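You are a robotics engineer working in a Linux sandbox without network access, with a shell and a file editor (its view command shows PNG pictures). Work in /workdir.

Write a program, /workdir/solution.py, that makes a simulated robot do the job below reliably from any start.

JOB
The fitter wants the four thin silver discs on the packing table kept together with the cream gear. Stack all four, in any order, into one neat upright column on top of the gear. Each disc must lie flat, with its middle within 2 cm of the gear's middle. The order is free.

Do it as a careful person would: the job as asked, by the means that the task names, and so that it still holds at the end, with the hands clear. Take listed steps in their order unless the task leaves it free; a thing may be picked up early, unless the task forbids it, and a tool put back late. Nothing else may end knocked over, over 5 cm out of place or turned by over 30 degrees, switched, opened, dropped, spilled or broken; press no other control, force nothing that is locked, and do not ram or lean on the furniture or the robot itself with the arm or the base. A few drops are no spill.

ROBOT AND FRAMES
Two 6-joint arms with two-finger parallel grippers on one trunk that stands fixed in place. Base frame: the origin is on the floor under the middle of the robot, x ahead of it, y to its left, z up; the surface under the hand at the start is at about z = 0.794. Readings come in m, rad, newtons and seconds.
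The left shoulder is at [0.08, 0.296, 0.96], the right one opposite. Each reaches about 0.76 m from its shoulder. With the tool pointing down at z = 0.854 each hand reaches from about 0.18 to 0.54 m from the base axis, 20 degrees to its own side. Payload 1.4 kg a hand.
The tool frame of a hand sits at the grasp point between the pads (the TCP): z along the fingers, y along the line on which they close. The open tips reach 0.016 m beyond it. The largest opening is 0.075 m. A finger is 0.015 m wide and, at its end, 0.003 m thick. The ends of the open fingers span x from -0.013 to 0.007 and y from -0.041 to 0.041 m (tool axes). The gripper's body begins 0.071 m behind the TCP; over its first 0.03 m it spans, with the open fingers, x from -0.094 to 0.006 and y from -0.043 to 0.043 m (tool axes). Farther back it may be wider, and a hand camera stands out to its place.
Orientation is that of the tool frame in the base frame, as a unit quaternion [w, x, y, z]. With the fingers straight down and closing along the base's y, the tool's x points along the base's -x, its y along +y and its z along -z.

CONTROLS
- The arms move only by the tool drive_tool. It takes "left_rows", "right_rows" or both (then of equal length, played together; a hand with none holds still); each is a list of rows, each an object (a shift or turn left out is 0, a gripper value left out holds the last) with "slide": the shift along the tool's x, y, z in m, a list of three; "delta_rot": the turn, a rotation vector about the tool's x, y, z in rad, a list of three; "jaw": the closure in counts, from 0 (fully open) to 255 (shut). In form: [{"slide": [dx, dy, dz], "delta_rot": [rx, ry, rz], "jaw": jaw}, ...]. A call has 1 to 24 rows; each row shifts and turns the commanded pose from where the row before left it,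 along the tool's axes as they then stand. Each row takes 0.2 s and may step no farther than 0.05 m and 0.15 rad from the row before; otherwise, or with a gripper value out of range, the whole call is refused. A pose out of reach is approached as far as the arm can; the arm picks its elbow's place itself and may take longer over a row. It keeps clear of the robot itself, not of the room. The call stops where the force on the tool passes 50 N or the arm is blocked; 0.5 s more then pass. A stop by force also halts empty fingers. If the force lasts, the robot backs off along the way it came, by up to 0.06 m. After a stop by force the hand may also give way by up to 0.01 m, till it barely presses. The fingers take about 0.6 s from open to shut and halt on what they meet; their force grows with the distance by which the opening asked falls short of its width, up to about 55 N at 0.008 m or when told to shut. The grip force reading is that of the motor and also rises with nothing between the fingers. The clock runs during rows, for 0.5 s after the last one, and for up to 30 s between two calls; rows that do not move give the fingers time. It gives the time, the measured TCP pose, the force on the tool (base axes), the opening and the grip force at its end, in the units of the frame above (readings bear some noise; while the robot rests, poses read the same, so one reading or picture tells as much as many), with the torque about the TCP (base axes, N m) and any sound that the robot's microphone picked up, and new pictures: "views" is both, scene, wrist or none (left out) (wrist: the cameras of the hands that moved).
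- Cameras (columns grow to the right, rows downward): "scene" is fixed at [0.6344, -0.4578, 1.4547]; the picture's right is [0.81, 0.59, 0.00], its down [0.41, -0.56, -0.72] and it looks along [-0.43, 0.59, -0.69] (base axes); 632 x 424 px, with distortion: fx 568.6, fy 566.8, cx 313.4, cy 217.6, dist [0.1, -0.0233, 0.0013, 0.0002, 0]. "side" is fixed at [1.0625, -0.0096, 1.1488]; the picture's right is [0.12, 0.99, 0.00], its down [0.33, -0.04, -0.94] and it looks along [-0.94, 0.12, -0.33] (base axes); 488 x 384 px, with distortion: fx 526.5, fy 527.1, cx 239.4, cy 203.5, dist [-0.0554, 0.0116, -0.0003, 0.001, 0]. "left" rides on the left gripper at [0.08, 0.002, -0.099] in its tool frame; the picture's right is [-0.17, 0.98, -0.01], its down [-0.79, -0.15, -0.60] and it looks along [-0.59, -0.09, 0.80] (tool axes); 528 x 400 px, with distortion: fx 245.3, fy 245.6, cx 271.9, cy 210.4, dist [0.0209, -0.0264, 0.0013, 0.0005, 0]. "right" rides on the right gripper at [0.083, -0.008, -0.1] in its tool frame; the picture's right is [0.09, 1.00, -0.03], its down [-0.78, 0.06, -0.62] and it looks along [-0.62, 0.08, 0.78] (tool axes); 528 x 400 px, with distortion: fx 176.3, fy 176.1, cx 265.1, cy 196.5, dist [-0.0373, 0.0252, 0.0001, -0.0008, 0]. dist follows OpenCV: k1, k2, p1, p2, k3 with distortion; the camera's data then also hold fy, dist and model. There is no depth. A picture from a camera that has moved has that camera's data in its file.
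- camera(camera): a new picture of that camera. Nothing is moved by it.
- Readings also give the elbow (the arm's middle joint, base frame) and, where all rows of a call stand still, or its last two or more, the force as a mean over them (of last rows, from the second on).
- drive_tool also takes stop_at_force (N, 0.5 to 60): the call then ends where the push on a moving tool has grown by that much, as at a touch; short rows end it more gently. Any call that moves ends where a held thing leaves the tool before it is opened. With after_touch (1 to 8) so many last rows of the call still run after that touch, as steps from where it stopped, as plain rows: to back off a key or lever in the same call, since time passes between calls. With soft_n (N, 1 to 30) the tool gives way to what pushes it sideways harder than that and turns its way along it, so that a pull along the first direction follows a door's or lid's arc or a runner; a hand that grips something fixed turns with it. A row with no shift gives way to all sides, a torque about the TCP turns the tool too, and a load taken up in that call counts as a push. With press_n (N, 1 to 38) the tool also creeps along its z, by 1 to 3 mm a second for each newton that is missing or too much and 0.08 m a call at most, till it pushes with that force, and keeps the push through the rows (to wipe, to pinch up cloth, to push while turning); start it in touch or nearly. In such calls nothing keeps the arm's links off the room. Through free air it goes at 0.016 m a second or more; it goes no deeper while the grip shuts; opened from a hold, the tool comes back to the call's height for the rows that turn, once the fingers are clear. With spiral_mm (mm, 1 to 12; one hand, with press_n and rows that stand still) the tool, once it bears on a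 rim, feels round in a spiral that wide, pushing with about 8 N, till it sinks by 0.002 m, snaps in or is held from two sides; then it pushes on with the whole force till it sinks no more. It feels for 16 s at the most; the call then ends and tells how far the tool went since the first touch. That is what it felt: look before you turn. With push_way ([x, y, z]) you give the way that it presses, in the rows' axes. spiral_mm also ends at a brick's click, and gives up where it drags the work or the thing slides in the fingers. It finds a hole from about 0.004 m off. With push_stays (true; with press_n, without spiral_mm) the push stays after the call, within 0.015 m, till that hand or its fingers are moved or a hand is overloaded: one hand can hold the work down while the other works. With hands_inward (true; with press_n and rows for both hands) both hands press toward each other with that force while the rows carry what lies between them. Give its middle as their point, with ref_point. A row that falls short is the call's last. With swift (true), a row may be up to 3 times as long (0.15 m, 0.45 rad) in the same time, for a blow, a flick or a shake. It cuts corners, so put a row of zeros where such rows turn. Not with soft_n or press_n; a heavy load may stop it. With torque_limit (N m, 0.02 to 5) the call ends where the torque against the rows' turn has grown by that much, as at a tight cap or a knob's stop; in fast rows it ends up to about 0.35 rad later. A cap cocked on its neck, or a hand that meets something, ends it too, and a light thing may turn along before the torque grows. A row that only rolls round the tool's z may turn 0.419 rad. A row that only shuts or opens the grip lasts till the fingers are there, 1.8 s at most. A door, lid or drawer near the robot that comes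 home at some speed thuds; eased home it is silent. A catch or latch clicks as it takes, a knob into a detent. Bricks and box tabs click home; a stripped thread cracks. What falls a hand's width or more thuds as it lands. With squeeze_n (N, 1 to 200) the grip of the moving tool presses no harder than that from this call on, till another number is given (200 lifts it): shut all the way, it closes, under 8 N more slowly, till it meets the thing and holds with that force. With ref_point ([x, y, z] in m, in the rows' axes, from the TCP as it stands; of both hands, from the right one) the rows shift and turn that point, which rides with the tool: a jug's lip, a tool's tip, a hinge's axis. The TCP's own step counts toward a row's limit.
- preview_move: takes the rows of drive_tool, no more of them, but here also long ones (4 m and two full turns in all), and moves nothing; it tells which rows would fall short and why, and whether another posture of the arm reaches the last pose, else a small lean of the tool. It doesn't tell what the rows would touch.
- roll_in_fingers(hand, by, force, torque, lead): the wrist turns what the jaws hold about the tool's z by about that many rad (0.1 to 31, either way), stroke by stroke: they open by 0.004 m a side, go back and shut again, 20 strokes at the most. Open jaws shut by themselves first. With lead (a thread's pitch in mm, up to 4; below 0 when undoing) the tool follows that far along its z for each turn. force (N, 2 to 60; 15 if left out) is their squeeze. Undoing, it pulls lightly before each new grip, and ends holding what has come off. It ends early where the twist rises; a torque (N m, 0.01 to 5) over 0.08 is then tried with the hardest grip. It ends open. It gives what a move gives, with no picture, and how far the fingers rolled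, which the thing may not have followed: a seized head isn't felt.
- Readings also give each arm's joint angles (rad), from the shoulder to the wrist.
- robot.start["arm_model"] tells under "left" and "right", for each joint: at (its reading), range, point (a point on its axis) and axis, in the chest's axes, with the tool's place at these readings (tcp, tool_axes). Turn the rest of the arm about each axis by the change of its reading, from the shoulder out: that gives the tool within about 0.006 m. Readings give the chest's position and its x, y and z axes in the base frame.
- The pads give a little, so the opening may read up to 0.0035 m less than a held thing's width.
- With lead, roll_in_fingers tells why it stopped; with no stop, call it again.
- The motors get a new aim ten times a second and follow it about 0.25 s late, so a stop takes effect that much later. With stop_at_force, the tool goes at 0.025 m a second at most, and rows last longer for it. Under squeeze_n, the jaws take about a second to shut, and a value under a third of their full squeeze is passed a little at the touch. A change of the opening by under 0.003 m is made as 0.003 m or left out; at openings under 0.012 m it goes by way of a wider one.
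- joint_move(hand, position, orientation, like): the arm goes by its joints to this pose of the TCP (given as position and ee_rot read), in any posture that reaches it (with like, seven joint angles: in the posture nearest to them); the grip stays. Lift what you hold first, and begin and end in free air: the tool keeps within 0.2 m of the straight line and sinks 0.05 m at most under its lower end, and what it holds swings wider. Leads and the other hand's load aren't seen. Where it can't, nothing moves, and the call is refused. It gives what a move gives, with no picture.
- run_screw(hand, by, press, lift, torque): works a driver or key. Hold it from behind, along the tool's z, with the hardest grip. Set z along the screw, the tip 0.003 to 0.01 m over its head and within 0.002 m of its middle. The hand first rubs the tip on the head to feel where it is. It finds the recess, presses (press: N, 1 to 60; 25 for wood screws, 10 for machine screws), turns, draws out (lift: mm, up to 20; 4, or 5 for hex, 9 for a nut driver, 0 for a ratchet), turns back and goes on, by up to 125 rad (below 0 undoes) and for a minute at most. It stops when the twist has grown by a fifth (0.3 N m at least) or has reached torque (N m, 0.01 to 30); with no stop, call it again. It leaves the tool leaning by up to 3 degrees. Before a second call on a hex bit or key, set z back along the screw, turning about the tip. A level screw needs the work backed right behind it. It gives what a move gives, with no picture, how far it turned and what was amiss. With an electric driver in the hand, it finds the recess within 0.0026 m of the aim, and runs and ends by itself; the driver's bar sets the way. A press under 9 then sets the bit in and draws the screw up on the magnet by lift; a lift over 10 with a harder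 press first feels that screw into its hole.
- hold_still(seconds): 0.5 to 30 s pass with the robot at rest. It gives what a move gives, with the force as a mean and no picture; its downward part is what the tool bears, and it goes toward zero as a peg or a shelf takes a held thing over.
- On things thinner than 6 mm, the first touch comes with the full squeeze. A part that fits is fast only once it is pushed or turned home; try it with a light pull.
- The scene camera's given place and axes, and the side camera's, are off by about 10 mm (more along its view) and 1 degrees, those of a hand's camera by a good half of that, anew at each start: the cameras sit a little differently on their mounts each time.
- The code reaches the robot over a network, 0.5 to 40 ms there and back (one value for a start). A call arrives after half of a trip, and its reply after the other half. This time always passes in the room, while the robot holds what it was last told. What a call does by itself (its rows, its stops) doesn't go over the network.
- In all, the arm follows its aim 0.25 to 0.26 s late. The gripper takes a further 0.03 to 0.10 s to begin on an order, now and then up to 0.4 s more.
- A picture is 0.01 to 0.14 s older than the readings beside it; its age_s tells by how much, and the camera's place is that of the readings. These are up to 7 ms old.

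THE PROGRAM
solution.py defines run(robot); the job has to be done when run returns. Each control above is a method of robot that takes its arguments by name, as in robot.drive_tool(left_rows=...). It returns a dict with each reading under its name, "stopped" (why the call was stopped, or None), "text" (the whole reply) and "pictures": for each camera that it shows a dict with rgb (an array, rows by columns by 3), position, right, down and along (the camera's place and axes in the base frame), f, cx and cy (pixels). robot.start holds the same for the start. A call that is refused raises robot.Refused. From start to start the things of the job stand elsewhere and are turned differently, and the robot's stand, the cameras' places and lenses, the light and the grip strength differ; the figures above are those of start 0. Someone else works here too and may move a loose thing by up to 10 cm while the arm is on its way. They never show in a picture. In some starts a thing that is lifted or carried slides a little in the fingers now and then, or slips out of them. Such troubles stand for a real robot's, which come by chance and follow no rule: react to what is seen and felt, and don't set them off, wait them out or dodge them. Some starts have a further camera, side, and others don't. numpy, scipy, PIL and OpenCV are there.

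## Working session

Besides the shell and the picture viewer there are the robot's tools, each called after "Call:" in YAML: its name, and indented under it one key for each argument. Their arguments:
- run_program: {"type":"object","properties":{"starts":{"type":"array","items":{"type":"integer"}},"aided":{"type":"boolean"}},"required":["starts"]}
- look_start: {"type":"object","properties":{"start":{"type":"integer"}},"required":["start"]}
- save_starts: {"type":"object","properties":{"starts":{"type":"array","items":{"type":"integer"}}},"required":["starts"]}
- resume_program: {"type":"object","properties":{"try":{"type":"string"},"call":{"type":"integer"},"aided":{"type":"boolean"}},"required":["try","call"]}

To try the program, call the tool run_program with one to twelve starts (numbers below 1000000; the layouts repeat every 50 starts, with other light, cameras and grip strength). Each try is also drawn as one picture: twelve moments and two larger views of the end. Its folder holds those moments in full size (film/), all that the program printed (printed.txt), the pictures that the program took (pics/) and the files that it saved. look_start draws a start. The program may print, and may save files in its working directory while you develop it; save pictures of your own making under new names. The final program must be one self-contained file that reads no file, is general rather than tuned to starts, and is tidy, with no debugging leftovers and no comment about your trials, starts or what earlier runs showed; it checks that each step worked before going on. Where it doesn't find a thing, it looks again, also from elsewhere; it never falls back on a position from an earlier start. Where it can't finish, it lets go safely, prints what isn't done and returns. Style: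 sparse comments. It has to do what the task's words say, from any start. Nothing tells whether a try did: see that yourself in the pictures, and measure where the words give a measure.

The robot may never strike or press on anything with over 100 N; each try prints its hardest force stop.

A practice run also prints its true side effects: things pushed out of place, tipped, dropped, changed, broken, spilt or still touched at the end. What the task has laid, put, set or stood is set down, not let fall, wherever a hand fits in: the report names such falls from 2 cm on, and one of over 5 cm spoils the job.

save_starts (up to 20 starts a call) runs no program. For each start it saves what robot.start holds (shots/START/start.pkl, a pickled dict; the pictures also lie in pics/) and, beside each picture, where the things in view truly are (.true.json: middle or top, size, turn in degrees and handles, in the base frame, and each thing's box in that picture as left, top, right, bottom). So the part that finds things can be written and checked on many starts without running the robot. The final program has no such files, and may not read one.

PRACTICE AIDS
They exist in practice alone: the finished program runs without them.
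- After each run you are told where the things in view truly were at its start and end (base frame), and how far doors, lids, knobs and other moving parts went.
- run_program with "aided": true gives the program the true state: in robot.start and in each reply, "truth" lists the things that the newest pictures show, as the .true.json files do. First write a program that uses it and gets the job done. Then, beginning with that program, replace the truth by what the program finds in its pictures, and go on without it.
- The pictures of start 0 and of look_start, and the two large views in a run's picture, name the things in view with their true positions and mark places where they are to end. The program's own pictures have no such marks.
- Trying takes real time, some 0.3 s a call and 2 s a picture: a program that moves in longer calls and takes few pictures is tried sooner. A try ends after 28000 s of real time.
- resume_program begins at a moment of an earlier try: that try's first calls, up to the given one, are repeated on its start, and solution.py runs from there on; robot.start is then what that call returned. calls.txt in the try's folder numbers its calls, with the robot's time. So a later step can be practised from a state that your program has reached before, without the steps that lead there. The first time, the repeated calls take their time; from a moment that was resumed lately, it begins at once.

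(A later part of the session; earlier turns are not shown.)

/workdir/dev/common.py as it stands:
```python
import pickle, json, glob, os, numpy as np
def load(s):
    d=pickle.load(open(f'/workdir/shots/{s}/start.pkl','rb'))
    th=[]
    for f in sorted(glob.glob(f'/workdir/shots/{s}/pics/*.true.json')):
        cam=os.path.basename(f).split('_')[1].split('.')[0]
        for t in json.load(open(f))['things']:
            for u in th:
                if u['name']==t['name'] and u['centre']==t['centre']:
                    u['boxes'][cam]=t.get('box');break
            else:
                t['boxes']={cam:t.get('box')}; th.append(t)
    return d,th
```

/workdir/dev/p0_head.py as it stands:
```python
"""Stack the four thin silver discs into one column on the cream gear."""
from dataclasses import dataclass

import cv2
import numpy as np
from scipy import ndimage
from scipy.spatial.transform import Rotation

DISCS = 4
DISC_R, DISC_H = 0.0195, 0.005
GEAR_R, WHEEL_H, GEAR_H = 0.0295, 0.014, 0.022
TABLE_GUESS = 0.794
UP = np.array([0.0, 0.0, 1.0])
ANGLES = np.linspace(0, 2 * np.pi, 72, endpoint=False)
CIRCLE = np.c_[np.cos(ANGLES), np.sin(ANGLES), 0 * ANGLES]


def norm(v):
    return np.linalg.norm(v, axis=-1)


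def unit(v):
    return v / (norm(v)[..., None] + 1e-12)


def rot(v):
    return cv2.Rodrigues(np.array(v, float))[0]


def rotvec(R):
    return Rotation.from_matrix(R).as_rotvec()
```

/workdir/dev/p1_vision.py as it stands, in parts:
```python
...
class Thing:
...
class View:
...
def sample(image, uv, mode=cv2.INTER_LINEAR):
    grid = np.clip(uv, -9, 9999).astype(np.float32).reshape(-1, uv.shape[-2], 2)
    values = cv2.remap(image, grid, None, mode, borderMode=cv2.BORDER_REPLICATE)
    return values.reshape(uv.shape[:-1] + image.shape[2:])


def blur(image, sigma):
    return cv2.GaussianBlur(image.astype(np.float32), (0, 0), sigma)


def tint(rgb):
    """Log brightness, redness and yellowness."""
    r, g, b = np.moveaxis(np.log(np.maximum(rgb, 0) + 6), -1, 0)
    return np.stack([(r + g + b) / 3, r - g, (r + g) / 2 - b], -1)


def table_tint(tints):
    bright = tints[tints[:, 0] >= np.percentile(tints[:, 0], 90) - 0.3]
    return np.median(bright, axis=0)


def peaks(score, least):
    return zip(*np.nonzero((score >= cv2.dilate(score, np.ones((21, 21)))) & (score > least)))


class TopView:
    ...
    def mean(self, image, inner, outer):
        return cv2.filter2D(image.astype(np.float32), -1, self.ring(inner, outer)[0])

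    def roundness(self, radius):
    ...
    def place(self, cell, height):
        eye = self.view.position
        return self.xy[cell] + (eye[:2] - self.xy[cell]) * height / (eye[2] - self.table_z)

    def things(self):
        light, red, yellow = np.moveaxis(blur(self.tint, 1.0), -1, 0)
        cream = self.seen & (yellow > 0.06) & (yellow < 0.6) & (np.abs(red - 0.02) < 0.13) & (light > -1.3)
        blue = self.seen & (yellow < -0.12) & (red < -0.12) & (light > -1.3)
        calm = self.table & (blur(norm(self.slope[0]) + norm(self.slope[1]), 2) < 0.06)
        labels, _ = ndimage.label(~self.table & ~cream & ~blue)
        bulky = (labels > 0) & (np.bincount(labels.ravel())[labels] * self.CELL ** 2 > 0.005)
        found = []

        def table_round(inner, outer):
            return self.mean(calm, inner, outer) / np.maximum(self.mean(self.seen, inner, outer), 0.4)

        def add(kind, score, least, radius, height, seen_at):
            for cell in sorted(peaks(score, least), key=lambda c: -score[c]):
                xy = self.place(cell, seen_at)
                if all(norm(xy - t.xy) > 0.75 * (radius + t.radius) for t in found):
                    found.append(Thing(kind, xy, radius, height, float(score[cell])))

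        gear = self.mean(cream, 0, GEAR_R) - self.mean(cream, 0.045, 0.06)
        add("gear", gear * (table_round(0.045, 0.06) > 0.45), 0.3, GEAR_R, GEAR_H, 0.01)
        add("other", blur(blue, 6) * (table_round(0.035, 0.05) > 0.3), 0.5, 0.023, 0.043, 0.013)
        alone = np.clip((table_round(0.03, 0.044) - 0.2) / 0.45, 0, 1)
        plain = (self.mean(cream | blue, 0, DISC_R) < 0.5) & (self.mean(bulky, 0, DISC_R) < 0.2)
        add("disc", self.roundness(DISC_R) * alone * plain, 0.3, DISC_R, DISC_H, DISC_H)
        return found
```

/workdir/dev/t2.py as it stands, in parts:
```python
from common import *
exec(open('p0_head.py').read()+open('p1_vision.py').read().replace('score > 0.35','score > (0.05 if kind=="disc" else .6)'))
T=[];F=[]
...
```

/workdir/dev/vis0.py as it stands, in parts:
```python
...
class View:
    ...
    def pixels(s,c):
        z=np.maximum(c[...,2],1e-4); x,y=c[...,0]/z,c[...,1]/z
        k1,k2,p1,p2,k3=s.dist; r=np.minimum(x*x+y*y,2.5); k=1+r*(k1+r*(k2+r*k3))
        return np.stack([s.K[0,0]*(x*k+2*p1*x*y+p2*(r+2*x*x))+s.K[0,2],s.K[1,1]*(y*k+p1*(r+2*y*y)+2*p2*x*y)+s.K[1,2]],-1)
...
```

View /workdir/dev/z.png

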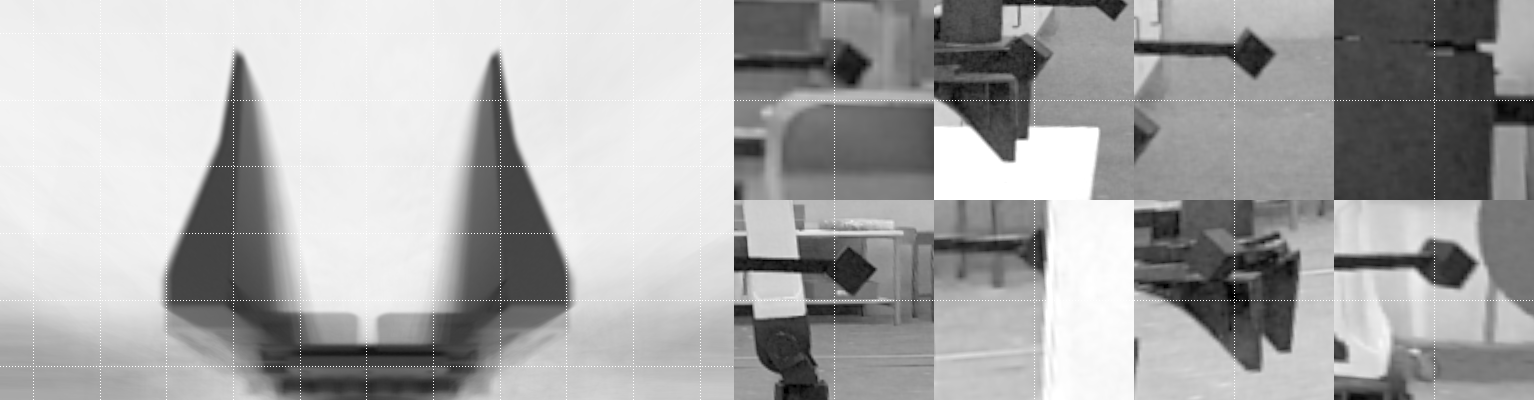

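```bash
cd /workdir/dev; python - <<'EOF'
s=open('p1_vision.py').read()
a=s.index('        def add(kind')
s=s[:a]+'''        def add(kind, score, least, radius, height, seen_at):
            for cell in sorted(peaks(score, least), key=lambda c: -score[c]):
                if not any(self.hits(cell, t) for t in found):
                    found.append(Thing(kind, self.place(cell, seen_at), radius, height, float(score[cell])))

        gear = self.mean(cream, 0.015, GEAR_R) - self.mean(cream, 0.045, 0.06)
        add("gear", gear * (table_round(0.045, 0.06) > 0.45), 0.35, GEAR_R, COLUMN_H, 0.009)
        add("other", blur(blue, 6) * (table_round(0.035, 0.05) > 0.3), 0.5, 0.023, 0.043, 0.013)
        alone = np.clip((table_round(0.03, 0.044) - 0.2) / 0.45, 0, 1)
        plain = (self.mean(cream | blue, 0, DISC_R) < 0.5) & (self.mean(bulky, 0, DISC_R) < 0.2)
        add("disc", self.roundness(DISC_R) * alone * plain, 0.3, DISC_R, DISC_H, DISC_H)
        return found


'''
s=s.replace('''    def things(self):''','''    def hits(self, cell, thing):
        """Whether the ray through this cell passes through the thing."""
        return any(norm(self.place(cell, h) - thing.xy) < 0.031 for h in np.linspace(0.005, thing.height, 4))

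    def share(self, mask, xy, radius):
        uv = (xy + radius * np.vstack([CIRCLE, CIRCLE / 2])[:, :2] - self.xy[0, 0]) / self.CELL
        return ndimage.map_coordinates(mask.astype(np.uint8), uv.T, order=0).mean()

    def things(self):''')
open('p1_vision.py','w').write(s)
s=open('p0_head.py').read()
s=s.replace('TABLE_GUESS','COLUMN_H = GEAR_H + DISCS * DISC_H\nTABLE_GUESS')
s=s.replace('UP = ','''
TIP = np.array([0.006, 0.0, 0.016])  # midway between the fingers' leading corners, tool frame
OPEN, STRADDLE, LOOSE = 0.075, 0.056, 0.045
UP = ''')
s=s.replace('''    return cv2.Rodrigues(np.array(v, float))[0]''','''    return Rotation.from_rotvec(v).as_matrix()''')
s=s.replace('def norm(v)','''class Setback(Exception):
    """A step did not work; the job goes on after a fresh look."""


def norm(v)''')
s+='''def attitude(heading, lean, spin=0.0):
    """Tool axes with the fingers leaning from straight down toward the heading."""
    angles = np.stack(np.broadcast_arrays(heading, np.pi - lean, spin), -1)
    return Rotation.from_euler("ZYZ", angles).as_matrix()


def bearing(v):
    return np.arctan2(v[..., 1], v[..., 0])


'''
open('p0_head.py','w').write(s)
EOF
cat > p2_fit.py <<'EOF'
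# ---------------------------------------------------------------- fine measurement

def jacobian(f, x):
    return np.stack([(f(x + d) - f(x - d)) / 2e-4 for d in 1e-4 * np.eye(len(x))], -1)


def kalman(x, P, H, misfit, sigma):
    gain = np.linalg.solve(H @ P @ H.T + np.eye(len(H)) * sigma ** 2, H @ P).T
    return x + gain @ misfit, P - gain @ H @ P


def outward(outline):
    along = np.roll(outline, -1, 0) - np.roll(outline, 1, 0)
    normal = unit(np.c_[along[:, 1], -along[:, 0]])
    return normal * np.sign(((outline - outline.mean(0)) * normal).sum())


def edge_strength(view, outline, reach):
    """Sharp edges along the outline's normals; soft shadows and reflections are left out."""
    offsets = np.arange(-reach, reach + 0.01, 0.25)
    uv = outline[:, None] + offsets[:, None] * outward(outline)[:, None]
    profile = ndimage.gaussian_filter(sample(view.rgb, uv, cv2.INTER_CUBIC), (0.6, 2, 0), mode=["wrap", "nearest", "nearest"])
    slope = np.gradient(profile, 0.25, axis=1)
    strength = norm(slope) - norm(ndimage.gaussian_filter1d(slope, 7, axis=1))
    return offsets, np.maximum(strength, 0) * sample(view.free, uv)


def fit_rim(view, outline_of, x0, P0):
    """Fit a disc's rim, given a prior; returns the state, its covariance and the share of rim found."""
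    outline, J = outline_of(x0), jacobian(outline_of, x0)
    values, vectors = np.linalg.eigh(P0)
    root = vectors * np.sqrt(np.maximum(values, 0))
    root = root @ np.linalg.svd(np.einsum("ni,nij->nj", outward(outline), J) @ root)[2][:5].T
    draws = 1.3 * np.random.default_rng(0).standard_normal((12000, 5))
    slope = np.stack(np.gradient(blur(view.rgb, 0.8) - blur(view.rgb, 2.5), axis=(1, 0)), -1)
    uv = outline + (draws @ root.T @ J.reshape(-1, len(x0)).T).reshape(len(draws), -1, 2)
    local, normal = sample(slope.mean(2) * view.free[..., None], uv), outward(outline)
    across, power = (local * normal).sum(-1) ** 2, (local ** 2).sum(-1)
    merit = ((2 * across - power) / (power + 2.0)).mean(1) - 0.003 * norm(draws) ** 2
    fits = []
    for draw in draws[np.argsort(-merit)[:6]]:
        x = x0 + root @ draw
        for window in (2.0, 1.5, 1.0, 0.8, 0.6, 0.6):
            outline = outline_of(x)
            H = np.einsum("ni,nij->nj", outward(outline), J)
            offsets, strength = edge_strength(view, outline, 7)
            pull = strength ** 2 * np.exp(-0.5 * (offsets / window) ** 2) + 1e-9
            miss, peak = pull @ offsets / pull.sum(1), np.sqrt(pull.max(1))
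            base = x
            for _ in range(2):
                weight = peak ** 2 / (peak ** 2 + 9) / (1 + ((miss - H @ (x - base)) / window) ** 2)
                x, P = kalman(x0, P0, H, miss + H @ (base - x0), 1.3 / np.sqrt(weight))
        quality = weight.sum() / max(sample(view.free, outline).sum(), 0.6 * len(outline))
        surprise = (x - x0) @ np.linalg.solve(P0, x - x0)
        fits.append((x, P, quality - 0.004 * surprise))
    return max(fits, key=lambda fit: fit[2])


def fit_gear(view, project, x0, P0):
    """Fit the gear's wheel to the outer bounds of its cream silhouette."""
    wheel = np.vstack([GEAR_R * CIRCLE, GEAR_R * CIRCLE + WHEEL_H * UP])
    around = project(x0, np.vstack([r * CIRCLE for r in (0.045, 0.055, 0.065)]))
    bare = sample(view.free, around) > 0.99
    if bare.sum() < 20:
        return x0, P0, 0.0
    outline = project(x0, wheel)
    spans = [np.arange(max(lo - 25, 0), min(hi + 25, size), 0.4)
             for lo, hi, size in zip(outline.min(0), outline.max(0), view.rgb.shape[1::-1])]
    uv = np.stack(np.meshgrid(*spans), -1)
    smooth = blur(view.rgb, 0.7)
    light, red, yellow = np.moveaxis(tint(sample(smooth, uv)) - table_tint(tint(sample(smooth, around))[bare]), -1, 0)
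    usable = (sample(view.free, uv) > 0.5) & (np.abs(red - 0.02) < 0.15) & (light > -1.6)
    if (usable & (yellow > 0.09)).sum() < 500:
        return x0, P0, 0.0
    level = np.percentile(yellow[usable & (yellow > 0.09)], 50)
    labels, _ = ndimage.label(ndimage.binary_opening(usable & (yellow > 0.5 * level), iterations=2))
    sizes = np.bincount(labels.ravel(), minlength=2)
    points = uv[(labels > 0) & (sizes[labels] > 0.2 * sizes[1:].max())]
    if len(points) < 500:
        return x0, P0, 0.0
    ways = CIRCLE[:, :2]
    bounds = (points @ ways.T).max(0)
    column = np.vstack([(DISC_R + 0.005) * CIRCLE + h * UP for h in (GEAR_H, COLUMN_H)])
    x = x0
    for window in (12, 6, 3, 2, 1.5, 1.5):
        free = view.free.copy()
        blank(free, project(x, column), 0)
        outline = project(x, wheel)
        outer = (outline @ ways.T).argmax(0)
        visible = sample(cv2.erode(free, np.ones((7, 7))), outline[outer])
        H = np.einsum("ni,nij->nj", ways, jacobian(lambda y: project(y, wheel[outer]), x))
        miss = bounds - (outline[outer] * ways).sum(1)
        weight = visible / (1 + (miss / window) ** 2) ** 2 + 1e-9
        x, P = kalman(x0, P0, H, miss + H @ (x - x0), 2.0 / np.sqrt(weight))
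    return x, P, weight.sum() / max(visible.sum(), 30)


def blank(mask, uv, margin):
    hull = cv2.convexHull(np.clip(np.round(uv), -3000, 3000).astype(np.int32))
    cv2.fillConvexPoly(mask, hull, 0)
    cv2.polylines(mask, [hull], True, 0, 1 + margin)


def lens_place(view, tip, axes, width):
    """The hand camera's place from the tip in tool axes, found from the two dark fingertips."""
    side, sight = axes[:, 1], tip - view.position
    ahead = unit(np.cross(side, sight))
    step = 2e-4
    a, b = np.arange(-0.022, 0.022, step), np.arange(-0.025, 0.02, step)
    lhs, rhs = np.zeros((3, 3)), np.zeros(3)
    for corner in (tip - side * (width / 2 + 0.002), tip + side * (width / 2 + 0.002)):
        grid = corner + a[None, :, None] * side + b[:, None, None] * ahead
        patch = sample(view.rgb.mean(2), view.project(grid), cv2.INTER_CUBIC)
        dark, bright = np.percentile(patch, [1, 70])
        labels, _ = ndimage.label(patch < (dark + bright) / 2)
        if bright < 2.2 * dark + 25 or not labels[0].any():
            return None
        rows, cols = np.nonzero(labels == np.bincount(labels[0])[1:].argmax() + 1)
        end = cols[rows > rows.max() - 0.002 / step]
        if rows.max() > len(b) - 5 or np.ptp(end) * step > 0.006:
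            return None
        ray = unit(grid[rows.max(), round(end.mean())] - view.position)
        lhs += np.eye(3) - np.outer(ray, ray)
        rhs += corner - ray * (ray @ corner)
    return (np.linalg.solve(lhs, rhs) - tip) @ axes


EOF
cat > p3_arm.py <<'EOF'
# ---------------------------------------------------------------- arms

class Chain:
    """Kinematics of one arm's tip, for many postures at once."""

    def __init__(self, start, side):
        model = start["arm_model"][side]
        origin, chest = np.array(start["chest position"]), np.array(start["chest axes"])
        self.joints = [i for i, (low, high) in enumerate(model["range"]) if high > low]
        self.at, limits, points, axes = (np.array(model[k])[self.joints] for k in ("at", "range", "point", "axis"))
        self.points, self.axes = origin + points @ chest, unit(axes @ chest)
        self.tool = Rotation.from_matrix((np.array(model["tool_axes"]) @ chest).T).as_matrix()
        self.tip = origin + np.array(model["tcp"]) @ chest + self.tool @ TIP
        self.foot = self.points[0, :2]
        self.low, self.high = limits[:, 0] + 0.2, limits[:, 1] - 0.2
        self.low[2] = 0.68  # keeps the elbow bent

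    def forward(self, q):
        R, shift, points, axes = np.tile(np.eye(3), (len(q), 1, 1)), 0.0, [], []
        for point, axis, angle in zip(self.points, self.axes, (q - self.at).T):
            points.append(R @ point + shift)
            axes.append(R @ axis)
            R = R @ rot(angle[:, None] * axis)
            shift = points[-1] - R @ point
        tip = R @ self.tip + shift
        J = np.stack([np.c_[np.cross(a, tip - p), a] for p, a in zip(points, axes)], -1)
        return tip, R @ self.tool, J

    def solve(self, tips, axes, offsets):
        """Which poses can be reached, and the axes as they would read there."""
        axes = np.reshape(axes, (-1, 3, 3))
        tips = np.broadcast_to(tips, (len(axes), 3))
        q = np.tile([self.at[0], 0.7, 1.5, 0.6, np.pi / 2, 0.0], (len(axes), 1))
        q[:, 0] += (bearing(tips[:, :2] - self.foot) - bearing(self.points[3, :2] - self.foot)) * self.axes[0, 2]
        for _ in range(20):
            tip, R, J = self.forward(q)
            read = rot(-J[:, 3:] @ offsets) @ axes
            error = np.c_[tips - tip, rotvec(read @ R.transpose(0, 2, 1))]
            Jt = J.transpose(0, 2, 1)
            step = np.linalg.solve(Jt @ J + 1e-4 * np.eye(6), Jt @ error[..., None])[..., 0]
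            q = np.clip(q + np.clip(step, -0.4, 0.4), self.low, self.high)
        return norm(error) < 0.001, read


def hand_parts(width):
    """Points that outline each finger and the gripper's body, from the tip in tool axes."""
    z = np.linspace(0.016, -0.06, 9)
    thick = np.interp(-z, [-0.016, 0.012, 0.055], [0.003, 0.007, 0.024])
    back = np.interp(-z, [-0.016, 0.06], [-0.008, -0.085])
    finger = np.array([[(x, width / 2 + y, zi) for x in np.linspace(0.007, b, 5) for y in (0, t)]
                       for zi, t, b in zip(z, thick, back)])
    slices = [np.vstack(finger[i:i + 2]) * [1, sign, 1] for i in range(len(z) - 1) for sign in (1, -1)]
    body = np.array([(x, y, zi) for x in np.linspace(0.007, -0.094, 5)
                     for y in np.linspace(-0.045, 0.045, 5) for zi in (-0.062, -0.1)])
    return [part - TIP for part in slices + [body]]


class Arm:
    """One arm. `tip` is as read; `axes` is corrected by the joint offsets learnt from its camera.

    `belief` holds the sighted thing's place (0:3), the joint offsets (3:9) and the relative
    size errors of disc and gear (9, 10).
    """

    def __init__(self, robot, side):
        self.robot, self.side = robot, side
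        self.chain = Chain(robot.start, side)
        self.belief = np.zeros(11)
        self.spread = np.diag(np.r_[[0.03] * 3, np.radians([1, 2.5, 2.5, 3.5, 2.5, 2.5]), 0.015, 0.015] ** 2)
        self.q = None
        self.read(robot.start)
        self.aim_tip, self.aim_axes = self.tip, self.read_axes
        self.sag = np.zeros(3)
        self.lens = (View(robot.start["pictures"][side]).position - self.tip) @ self.read_axes
        self.lens_readings = []
        self.parked = False

    @property
    def offsets(self):
        return self.belief[3:9]

    @property
    def axes(self):
        return rot(self.J[3:] @ self.offsets) @ self.read_axes

    @property
    def target(self):
        return self.belief[:3].copy()

    def read(self, reply):
        w, x, y, z = reply[f"{self.side}_ee_rot"]
        self.read_axes = Rotation.from_quat([x, y, z, w]).as_matrix()
        tip = np.array(reply[f"{self.side}_position"]) + self.read_axes @ TIP
        q = np.array(reply[f"{self.side}_joint angles"])[self.chain.joints]
        J = self.chain.forward(q[None])[2][0]
        if self.q is not None:
            F = np.eye(11)
            F[:3, 3:9] = self.J[:3] - J[:3]
            drift = np.r_[[0.004 ** 2 * norm(tip - self.tip)] * 3,
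                          np.radians([0, 0.3, 0.3, 0.6, 0.3, 0.3]) ** 2 * norm(q - self.q), 0, 0]
            self.belief, self.spread = F @ self.belief, F @ self.spread @ F.T + np.diag(drift)
        self.tip, self.q, self.J, self.width = tip, q, J, reply[f"{self.side}_width"]

    def send(self, rows, **options):
        try:
            reply = self.robot.drive_tool(**{f"{self.side}_rows": rows}, **options)
        except self.robot.Refused as refusal:
            raise Setback(f"a move was refused: {refusal}") from refusal
        self.read(reply)
        trouble = reply["stopped"] or next((key for key in reply if "out of reach" in key), None)
        if trouble:
            self.aim_tip, self.aim_axes = self.tip + self.sag, self.read_axes
            raise Setback(trouble)
        return reply

    def follow(self, tips, axes):
        """Command the tip through these poses, one row each."""
        self.parked = False
        for first in range(0, len(tips), 24):
            rows, tip, R = [], self.aim_tip, self.aim_axes
            for next_tip, next_R in zip(tips[first:first + 24], axes[first:first + 24]):
                slide = (next_tip - next_R @ TIP - tip + R @ TIP) @ R
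                rows.append({"slide": slide.tolist(), "delta_rot": rotvec(R.T @ next_R).tolist()})
                tip, R = next_tip, next_R
            self.send(rows)
            self.aim_tip, self.aim_axes = tip, R

    def arc(self, start, start_axes, end, end_axes, stride):
        """Poses from start to end, swinging round the arm's foot."""
        a, b = start[:2] - self.chain.foot, end[:2] - self.chain.foot
        swing = bearing(b) - bearing(a)
        turn = rotvec(rot(-swing * UP) @ end_axes @ start_axes.T)
        length = norm([swing * max(norm(a), norm(b)), norm(b) - norm(a), end[2] - start[2]])
        s = np.linspace(0, 1, 2 + int(max(length / stride, (abs(swing) + norm(turn)) / 0.11)))[1:]
        swung = rot(np.outer(s * swing, UP))
        radial = (swung @ np.r_[unit(a), 0]) * (norm(a) + s * (norm(b) - norm(a)))[:, None]
        tips = np.r_[self.chain.foot, start[2]] + radial + np.outer(s * (end[2] - start[2]), UP)
        return tips, swung @ rot(np.outer(s, turn)) @ start_axes

    def move(self, tip, axes, stride=0.03, within=0.01):
        read = self.chain.solve(tip, axes, self.offsets)[1][0]
        for _ in range(3):
            tips, turns = self.arc(self.aim_tip, self.aim_axes, tip + self.sag, read, stride)
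            self.follow([*tips, tips[-1]], [*turns, turns[-1]])
            self.sag = self.sag + 0.6 * (tip - self.tip)
            if norm(tip - self.tip) < within:
                return
        if norm(tip - self.tip) > 0.02:
            self.sag = np.zeros(3)
            raise Setback("the hand did not get where it was sent")

    def nudge(self, shift, axes=None):
        turn = np.zeros(3) if axes is None else np.clip(0.5 * rotvec(axes @ self.axes.T), -0.03, 0.03)
        s = np.linspace(0, 1, 2 + int(norm(shift) / 0.012))[1:]
        self.follow(self.aim_tip + np.outer(s, shift), rot(np.outer(s, turn)) @ self.aim_axes)

    def rise(self, z):
        """Straight up, to z at least."""
        for _ in range(6):
            if self.tip[2] >= z:
                return
            self.nudge((z - self.tip[2] + 0.008) * UP)

    def lower(self, goal, axes, feel):
        """Come straight down to goal(), or, with feel, until the hand stalls on something.

        Returns the height reached. The joints' friction hides a light touch from the force
        reading, so a touch is told by the tip no longer following its command.
        """
        stalled, level, under_way = 0.0, self.tip[2], False
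        for _ in range(90):
            miss = goal() - self.tip
            gap = -miss[2]
            if not feel and gap < 0.0004:
                return self.tip[2]
            if gap < -0.03:
                break
            step = np.clip(0.45 * (gap - 0.006 * feel), 0.0018 if feel else 0.0008, 0.02)
            if not under_way:
                step = max(step, 0.003)
            steer = stalled < 0.002 or not under_way
            self.nudge(np.r_[np.clip(0.6 * miss[:2], -0.01, 0.01) * steer, -step], axes if steer else None)
            if level - self.tip[2] > 0.0004 + 0.1 * stalled:
                under_way = under_way or level - self.tip[2] > 0.5 * step
                stalled, level = 0.0, self.tip[2]
            else:
                stalled += step
            if stalled > (0.007 + step * (gap > 0.02) if under_way else 0.035):
                self.nudge((stalled + 0.003) * UP)
                return level
        raise Setback("the hand met nothing where it should have")

    def grip(self, width):
        jaw = round(255 * (1 - width / OPEN))
        self.send([{"jaw": jaw}, {}, {}], squeeze_n=SQUEEZE)
        for _ in range(3):
            before = self.width
            if abs(before - width) < 0.002:
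                return
            self.send([{}])
            if abs(self.width - before) < 0.0005:
                return

    def holds_disc(self):
        return abs(self.width - 2 * DISC_R + 0.001) < 0.004

    def reaches(self, tips, axes):
        return self.chain.solve(tips, axes, self.offsets)[0]

    def camera_points(self):
        middle = self.lens + 0.022 * unit(self.lens)
        stalk = [middle - [back, 0, 0] for back in (0.03, 0.06)]
        return np.vstack([middle + 0.014 * CIRCLE[::9, [0, 2, 1]], middle + [[0, 0.014, 0], [0, -0.014, 0]], stalk])

    def picture(self):
        """A view from the hand camera, placed by the present belief, with the fingers masked."""
        view = View(self.send([{}], views="wrist")["pictures"][self.side])
        if self.width > OPEN - 0.003 and len(self.lens_readings) < 7:
            lens = lens_place(view, self.tip, self.read_axes, self.width)
            if lens is not None:
                self.lens_readings.append(lens)
                self.lens = np.median(self.lens_readings, axis=0)
        view.position = self.tip + self.axes @ self.lens
        view.axes = self.axes @ self.read_axes.T @ view.axes
        view.tool = self.axes
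        for part in hand_parts(self.width):
            blank(view.free, view.project(self.tip + part @ self.axes.T), 3)
        return view

    def projector(self, view, size):
        """Maps a belief and a shape round the sighted thing to pixels."""
        def project(x, shape):
            local = (x[:3] + shape * [1 + x[size], 1 + x[size], 1] - self.tip) @ rot(self.J[3:] @ x[3:9])
            return view.project(self.tip + local @ self.read_axes @ view.tool.T)
        return project

    def expect(self, place, across, height):
        self.belief[:3] = place
        self.spread[:3], self.spread[:, :3] = 0, 0
        self.spread[:3, :3] = np.diag([across, across, height]) ** 2

    def observe(self, H, misfit, sigma):
        self.belief, self.spread = kalman(self.belief, self.spread, H, np.atleast_1d(misfit), sigma)

    def acquire(self, view, place, doubt):
        """Start to follow a thing that this view shows at about that place."""
        self.expect(place, 0.05, doubt)
        H = jacobian(lambda x: self.projector(view, 9)(x, np.zeros(3)), self.belief)
        self.observe(H, np.zeros(2), 0.004 * view.focal[0] / norm(place - view.position))

    def sight(self, view, kind):
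        if kind == "gear":
            x, P, quality = fit_gear(view, self.projector(view, 10), self.belief, self.spread)
        else:
            project = self.projector(view, 9)
            x, P, quality = fit_rim(view, lambda y: project(y, RIM), self.belief, self.spread)
        if quality > GOOD_FIT:
            self.belief, self.spread = x, P
        return quality > GOOD_FIT

    def disc_near(self, view, place, doubt, slant):
        """Measure a disc off the table; returns its underside's middle, its slant and the fit."""
        project = self.projector(view, 9)

        def outline(y):
            return project(np.r_[y[:3], self.belief[3:]], RIM @ rot([y[3], y[4], 0]).T)

        x, _, quality = fit_rim(view, outline, np.r_[place, 0, 0], np.diag(np.r_[doubt, slant, slant] ** 2))
        return x[:3], x[3:], quality


EOF
python - <<'EOF'
s=open('p0_head.py').read()
s=s.replace('OPEN, STRADDLE, LOOSE = 0.075, 0.056, 0.045\n','OPEN, STRADDLE, LOOSE = 0.075, 0.056, 0.045\nSQUEEZE = 25\nGRIP_LIFT = 0.0013  # keeps the fingertips off the disc below when stacking\nGOOD_FIT = 0.5\n\n')
s=s.replace('0 * ANGLES]\n','0 * ANGLES]\nRIM = DISC_R * CIRCLE + DISC_H * UP\n')
open('p0_head.py','w').write(s)
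EOF
cat > r.py <<'EOF'
from common import *
exec(open('p0_head.py').read()+open('p1_vision.py').read())
acc={z:[] for z in (.86,.88,.90)}
for s in range(40):
    d,th=load(s); v=View(d['pictures']['scene'])
    for z in acc:
        y,x=np.meshgrid(np.arange(-.5,.5,.002),np.arange(-.15,.3,.002)); uv=v.project(np.dstack([x,y,0*x+z]))
        acc[z].append(np.where(sample(v.free,uv)>.5,sample(v.rgb,uv).max(2)>55,np.nan))
im=np.hstack([np.nan_to_num(np.nanmean(a,0))*255 for a in acc.values()]).astype(np.uint8)
im[25::50,::3]=128;im[::3,::50]=128
cv2.imwrite('z.png',im)
EOF
python r.py 2>/dev/null
```

```text
(no output)
```

View /workdir/dev/z.png

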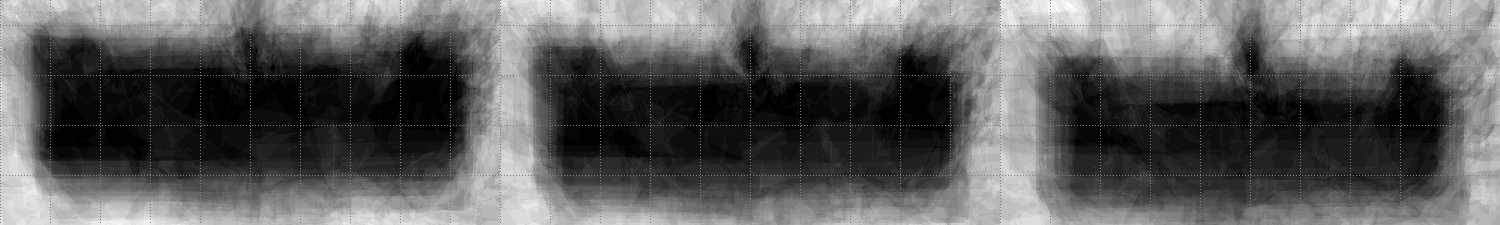

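```bash
cd /workdir/dev && ls -la && cat p0_head.py && cat p1_vision.py
```

```text
total 7984
drwxr-xr-x 2 agent agent    4096 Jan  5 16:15 .
drwxr-xr-x 7 agent agent    4096 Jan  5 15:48 ..
-rw-r--r-- 1 agent agent    4419 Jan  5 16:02 a1.py
-rw-r--r-- 1 agent agent     551 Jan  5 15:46 common.py
-rw-r--r-- 1 agent agent    1177 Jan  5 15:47 e1.py
-rw-r--r-- 1 agent agent    1240 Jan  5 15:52 e2.py
-rw-r--r-- 1 agent agent    2880 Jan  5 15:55 e3.py
-rw-r--r-- 1 agent agent    1549 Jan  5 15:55 explib.py
-rw-r--r-- 1 agent agent    1426 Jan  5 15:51 kin.py
-rw-r--r-- 1 agent agent  996711 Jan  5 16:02 m.png
-rw-r--r-- 1 agent agent 3541843 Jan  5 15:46 m0.png
-rw-r--r-- 1 agent agent 3412831 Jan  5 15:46 m1.png
-rw-r--r-- 1 agent agent    1435 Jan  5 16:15 p0_head.py
-rw-r--r-- 1 agent agent    6173 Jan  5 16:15 p1_vision.py
-rw-r--r-- 1 agent agent    6480 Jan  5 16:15 p2_fit.py
-rw-r--r-- 1 agent agent   12835 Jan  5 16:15 p3_arm.py
-rw-r--r-- 1 agent agent     550 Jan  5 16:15 r.py
-rw-r--r-- 1 agent agent    1099 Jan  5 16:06 t1.py
-rw-r--r-- 1 agent agent    1328 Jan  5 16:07 t2.py
-rw-r--r-- 1 agent agent    3752 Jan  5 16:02 vis0.py
-rw-r--r-- 1 agent agent  120155 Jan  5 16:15 z.png
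"""Stack the four thin silver discs into one column on the cream gear."""
from dataclasses import dataclass

import cv2
import numpy as np
from scipy import ndimage
from scipy.spatial.transform import Rotation

DISCS = 4
DISC_R, DISC_H = 0.0195, 0.005
GEAR_R, WHEEL_H, GEAR_H = 0.0295, 0.014, 0.022
COLUMN_H = GEAR_H + DISCS * DISC_H
TABLE_GUESS = 0.794

TIP = np.array([0.006, 0.0, 0.016])  # midway between the fingers' leading corners, tool frame
OPEN, STRADDLE, LOOSE = 0.075, 0.056, 0.045
SQUEEZE = 25
GRIP_LIFT = 0.0013  # keeps the fingertips off the disc below when stacking
GOOD_FIT = 0.5

UP = np.array([0.0, 0.0, 1.0])
ANGLES = np.linspace(0, 2 * np.pi, 72, endpoint=False)
CIRCLE = np.c_[np.cos(ANGLES), np.sin(ANGLES), 0 * ANGLES]
RIM = DISC_R * CIRCLE + DISC_H * UP


class Setback(Exception):
    """A step did not work; the job goes on after a fresh look."""


def norm(v):
    return np.linalg.norm(v, axis=-1)


def unit(v):
    return v / (norm(v)[..., None] + 1e-12)


def rot(v):
    return Rotation.from_rotvec(v).as_matrix()


def rotvec(R):
    return Rotation.from_matrix(R).as_rotvec()


def attitude(heading, lean, spin=0.0):
    """Tool axes with the fingers leaning from straight down toward the heading."""
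    angles = np.stack(np.broadcast_arrays(heading, np.pi - lean, spin), -1)
    return Rotation.from_euler("ZYZ", angles).as_matrix()


def bearing(v):
    return np.arctan2(v[..., 1], v[..., 0])


# ---------------------------------------------------------------- pictures

@dataclass(eq=False)
class Thing:
    kind: str
    xy: np.ndarray
    radius: float
    height: float
    score: float = 1.0


class View:
    def __init__(self, picture):
        self.rgb = picture["rgb"].astype(np.float32)
        self.focal = np.array([picture["f"], picture.get("fy", picture["f"])])
        self.centre = np.array([picture["cx"], picture["cy"]])
        self.dist = np.array(picture.get("dist", np.zeros(5)), float)
        self.position = np.array(picture["position"], float)
        axes = np.c_[picture["right"], picture["down"], picture["along"]]
        self.axes = Rotation.from_matrix(axes).as_matrix()
        self.free = np.zeros(self.rgb.shape[:2], np.float32)
        self.free[2:-2, 2:-2] = 1

    def project(self, points):
        c = (np.asarray(points) - self.position) @ self.axes
        z = np.maximum(c[..., 2], 1e-3)
        x, y = c[..., 0] / z, c[..., 1] / z
        k1, k2, p1, p2, k3 = self.dist
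        r = np.minimum(x * x + y * y, 2.5)
        k = 1 + r * (k1 + r * (k2 + r * k3)) + np.clip(2 * (p1 * y + p2 * x), -0.02, 0.02)
        return np.stack([x * k + p2 * r, y * k + p1 * r], -1) * self.focal + self.centre


def sample(image, uv, mode=cv2.INTER_LINEAR):
    grid = np.clip(uv, -9, 9999).astype(np.float32).reshape(-1, uv.shape[-2], 2)
    values = cv2.remap(image, grid, None, mode, borderMode=cv2.BORDER_REPLICATE)
    return values.reshape(uv.shape[:-1] + image.shape[2:])


def blur(image, sigma):
    return cv2.GaussianBlur(image.astype(np.float32), (0, 0), sigma)


def tint(rgb):
    """Log brightness, redness and yellowness."""
    r, g, b = np.moveaxis(np.log(np.maximum(rgb, 0) + 6), -1, 0)
    return np.stack([(r + g + b) / 3, r - g, (r + g) / 2 - b], -1)


def table_tint(tints):
    bright = tints[tints[:, 0] >= np.percentile(tints[:, 0], 90) - 0.3]
    return np.median(bright, axis=0)


def peaks(score, least):
    return zip(*np.nonzero((score >= cv2.dilate(score, np.ones((21, 21)))) & (score > least)))


class TopView:
    """A picture laid onto the table plane, and the things that it shows."""
    CELL = 0.0015

    def __init__(self, view, middle, half, table_z):
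        self.view, self.table_z = view, table_z
        xs, ys = (np.arange(m - h, m + h, self.CELL) for m, h in zip(middle, half))
        self.xy = np.stack(np.meshgrid(xs, ys, indexing="ij"), -1).astype(np.float32)
        points = np.dstack([self.xy, np.full(self.xy.shape[:2], table_z)])
        uv = view.project(points)
        steep = unit(view.position - points)[..., 2] > 0.25
        self.seen = (sample(view.free, uv) > 0.99) & steep
        self.tint = tint(sample(blur(view.rgb, 0.6), uv))
        self.slope = np.gradient(blur(self.tint, 0.8), axis=(0, 1))
        self.table = np.zeros_like(self.seen)
        if self.seen.sum() > 1000:
            self.tint -= table_tint(self.tint[self.seen])
            smooth = blur(self.tint, 1.5)
            plain = self.seen & (smooth[..., 0] > -0.45) & (norm(smooth[..., 1:]) < 0.075)
            labels, _ = ndimage.label(plain)
            self.table = plain & (np.bincount(labels.ravel())[labels] * self.CELL ** 2 > 0.012)

    def ring(self, inner, outer):
        n = int(outer / self.CELL) + 1
        i, j = np.mgrid[-n:n + 1, -n:n + 1] * self.CELL
        band = (np.hypot(i, j) >= inner) & (np.hypot(i, j) <= outer)
        return band / band.sum(), np.arctan2(j, i)

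    def mean(self, image, inner, outer):
        return cv2.filter2D(image.astype(np.float32), -1, self.ring(inner, outer)[0])

    def roundness(self, radius):
        gi, gj = self.slope
        power = (gi * gi + gj * gj).sum(-1) + 0.008 ** 2
        band, angle = self.ring(radius - 0.003, radius + 0.003)
        even = (gi * gi - gj * gj).sum(-1) / power * self.seen
        odd = 2 * (gi * gj).sum(-1) / power * self.seen
        return (cv2.filter2D(even, -1, band * np.cos(2 * angle))
                + cv2.filter2D(odd, -1, band * np.sin(2 * angle)))

    def place(self, cell, height):
        eye = self.view.position
        return self.xy[cell] + (eye[:2] - self.xy[cell]) * height / (eye[2] - self.table_z)

    def hits(self, cell, thing):
        """Whether the ray through this cell passes through the thing."""
        return any(norm(self.place(cell, h) - thing.xy) < 0.031 for h in np.linspace(0.005, thing.height, 4))

    def share(self, mask, xy, radius):
        uv = (xy + radius * np.vstack([CIRCLE, CIRCLE / 2])[:, :2] - self.xy[0, 0]) / self.CELL
        return ndimage.map_coordinates(mask.astype(np.uint8), uv.T, order=0).mean()

    def things(self):
        light, red, yellow = np.moveaxis(blur(self.tint, 1.0), -1, 0)
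        cream = self.seen & (yellow > 0.06) & (yellow < 0.6) & (np.abs(red - 0.02) < 0.13) & (light > -1.3)
        blue = self.seen & (yellow < -0.12) & (red < -0.12) & (light > -1.3)
        calm = self.table & (blur(norm(self.slope[0]) + norm(self.slope[1]), 2) < 0.06)
        labels, _ = ndimage.label(~self.table & ~cream & ~blue)
        bulky = (labels > 0) & (np.bincount(labels.ravel())[labels] * self.CELL ** 2 > 0.005)
        found = []

        def table_round(inner, outer):
            return self.mean(calm, inner, outer) / np.maximum(self.mean(self.seen, inner, outer), 0.4)

        def add(kind, score, least, radius, height, seen_at):
            for cell in sorted(peaks(score, least), key=lambda c: -score[c]):
                if not any(self.hits(cell, t) for t in found):
                    found.append(Thing(kind, self.place(cell, seen_at), radius, height, float(score[cell])))

        gear = self.mean(cream, 0.015, GEAR_R) - self.mean(cream, 0.045, 0.06)
        add("gear", gear * (table_round(0.045, 0.06) > 0.45), 0.35, GEAR_R, COLUMN_H, 0.009)
        add("other", blur(blue, 6) * (table_round(0.035, 0.05) > 0.3), 0.5, 0.023, 0.043, 0.013)
        alone = np.clip((table_round(0.03, 0.044) - 0.2) / 0.45, 0, 1)
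        plain = (self.mean(cream | blue, 0, DISC_R) < 0.5) & (self.mean(bulky, 0, DISC_R) < 0.2)
        add("disc", self.roundness(DISC_R) * alone * plain, 0.3, DISC_R, DISC_H, DISC_H)
        return found
```

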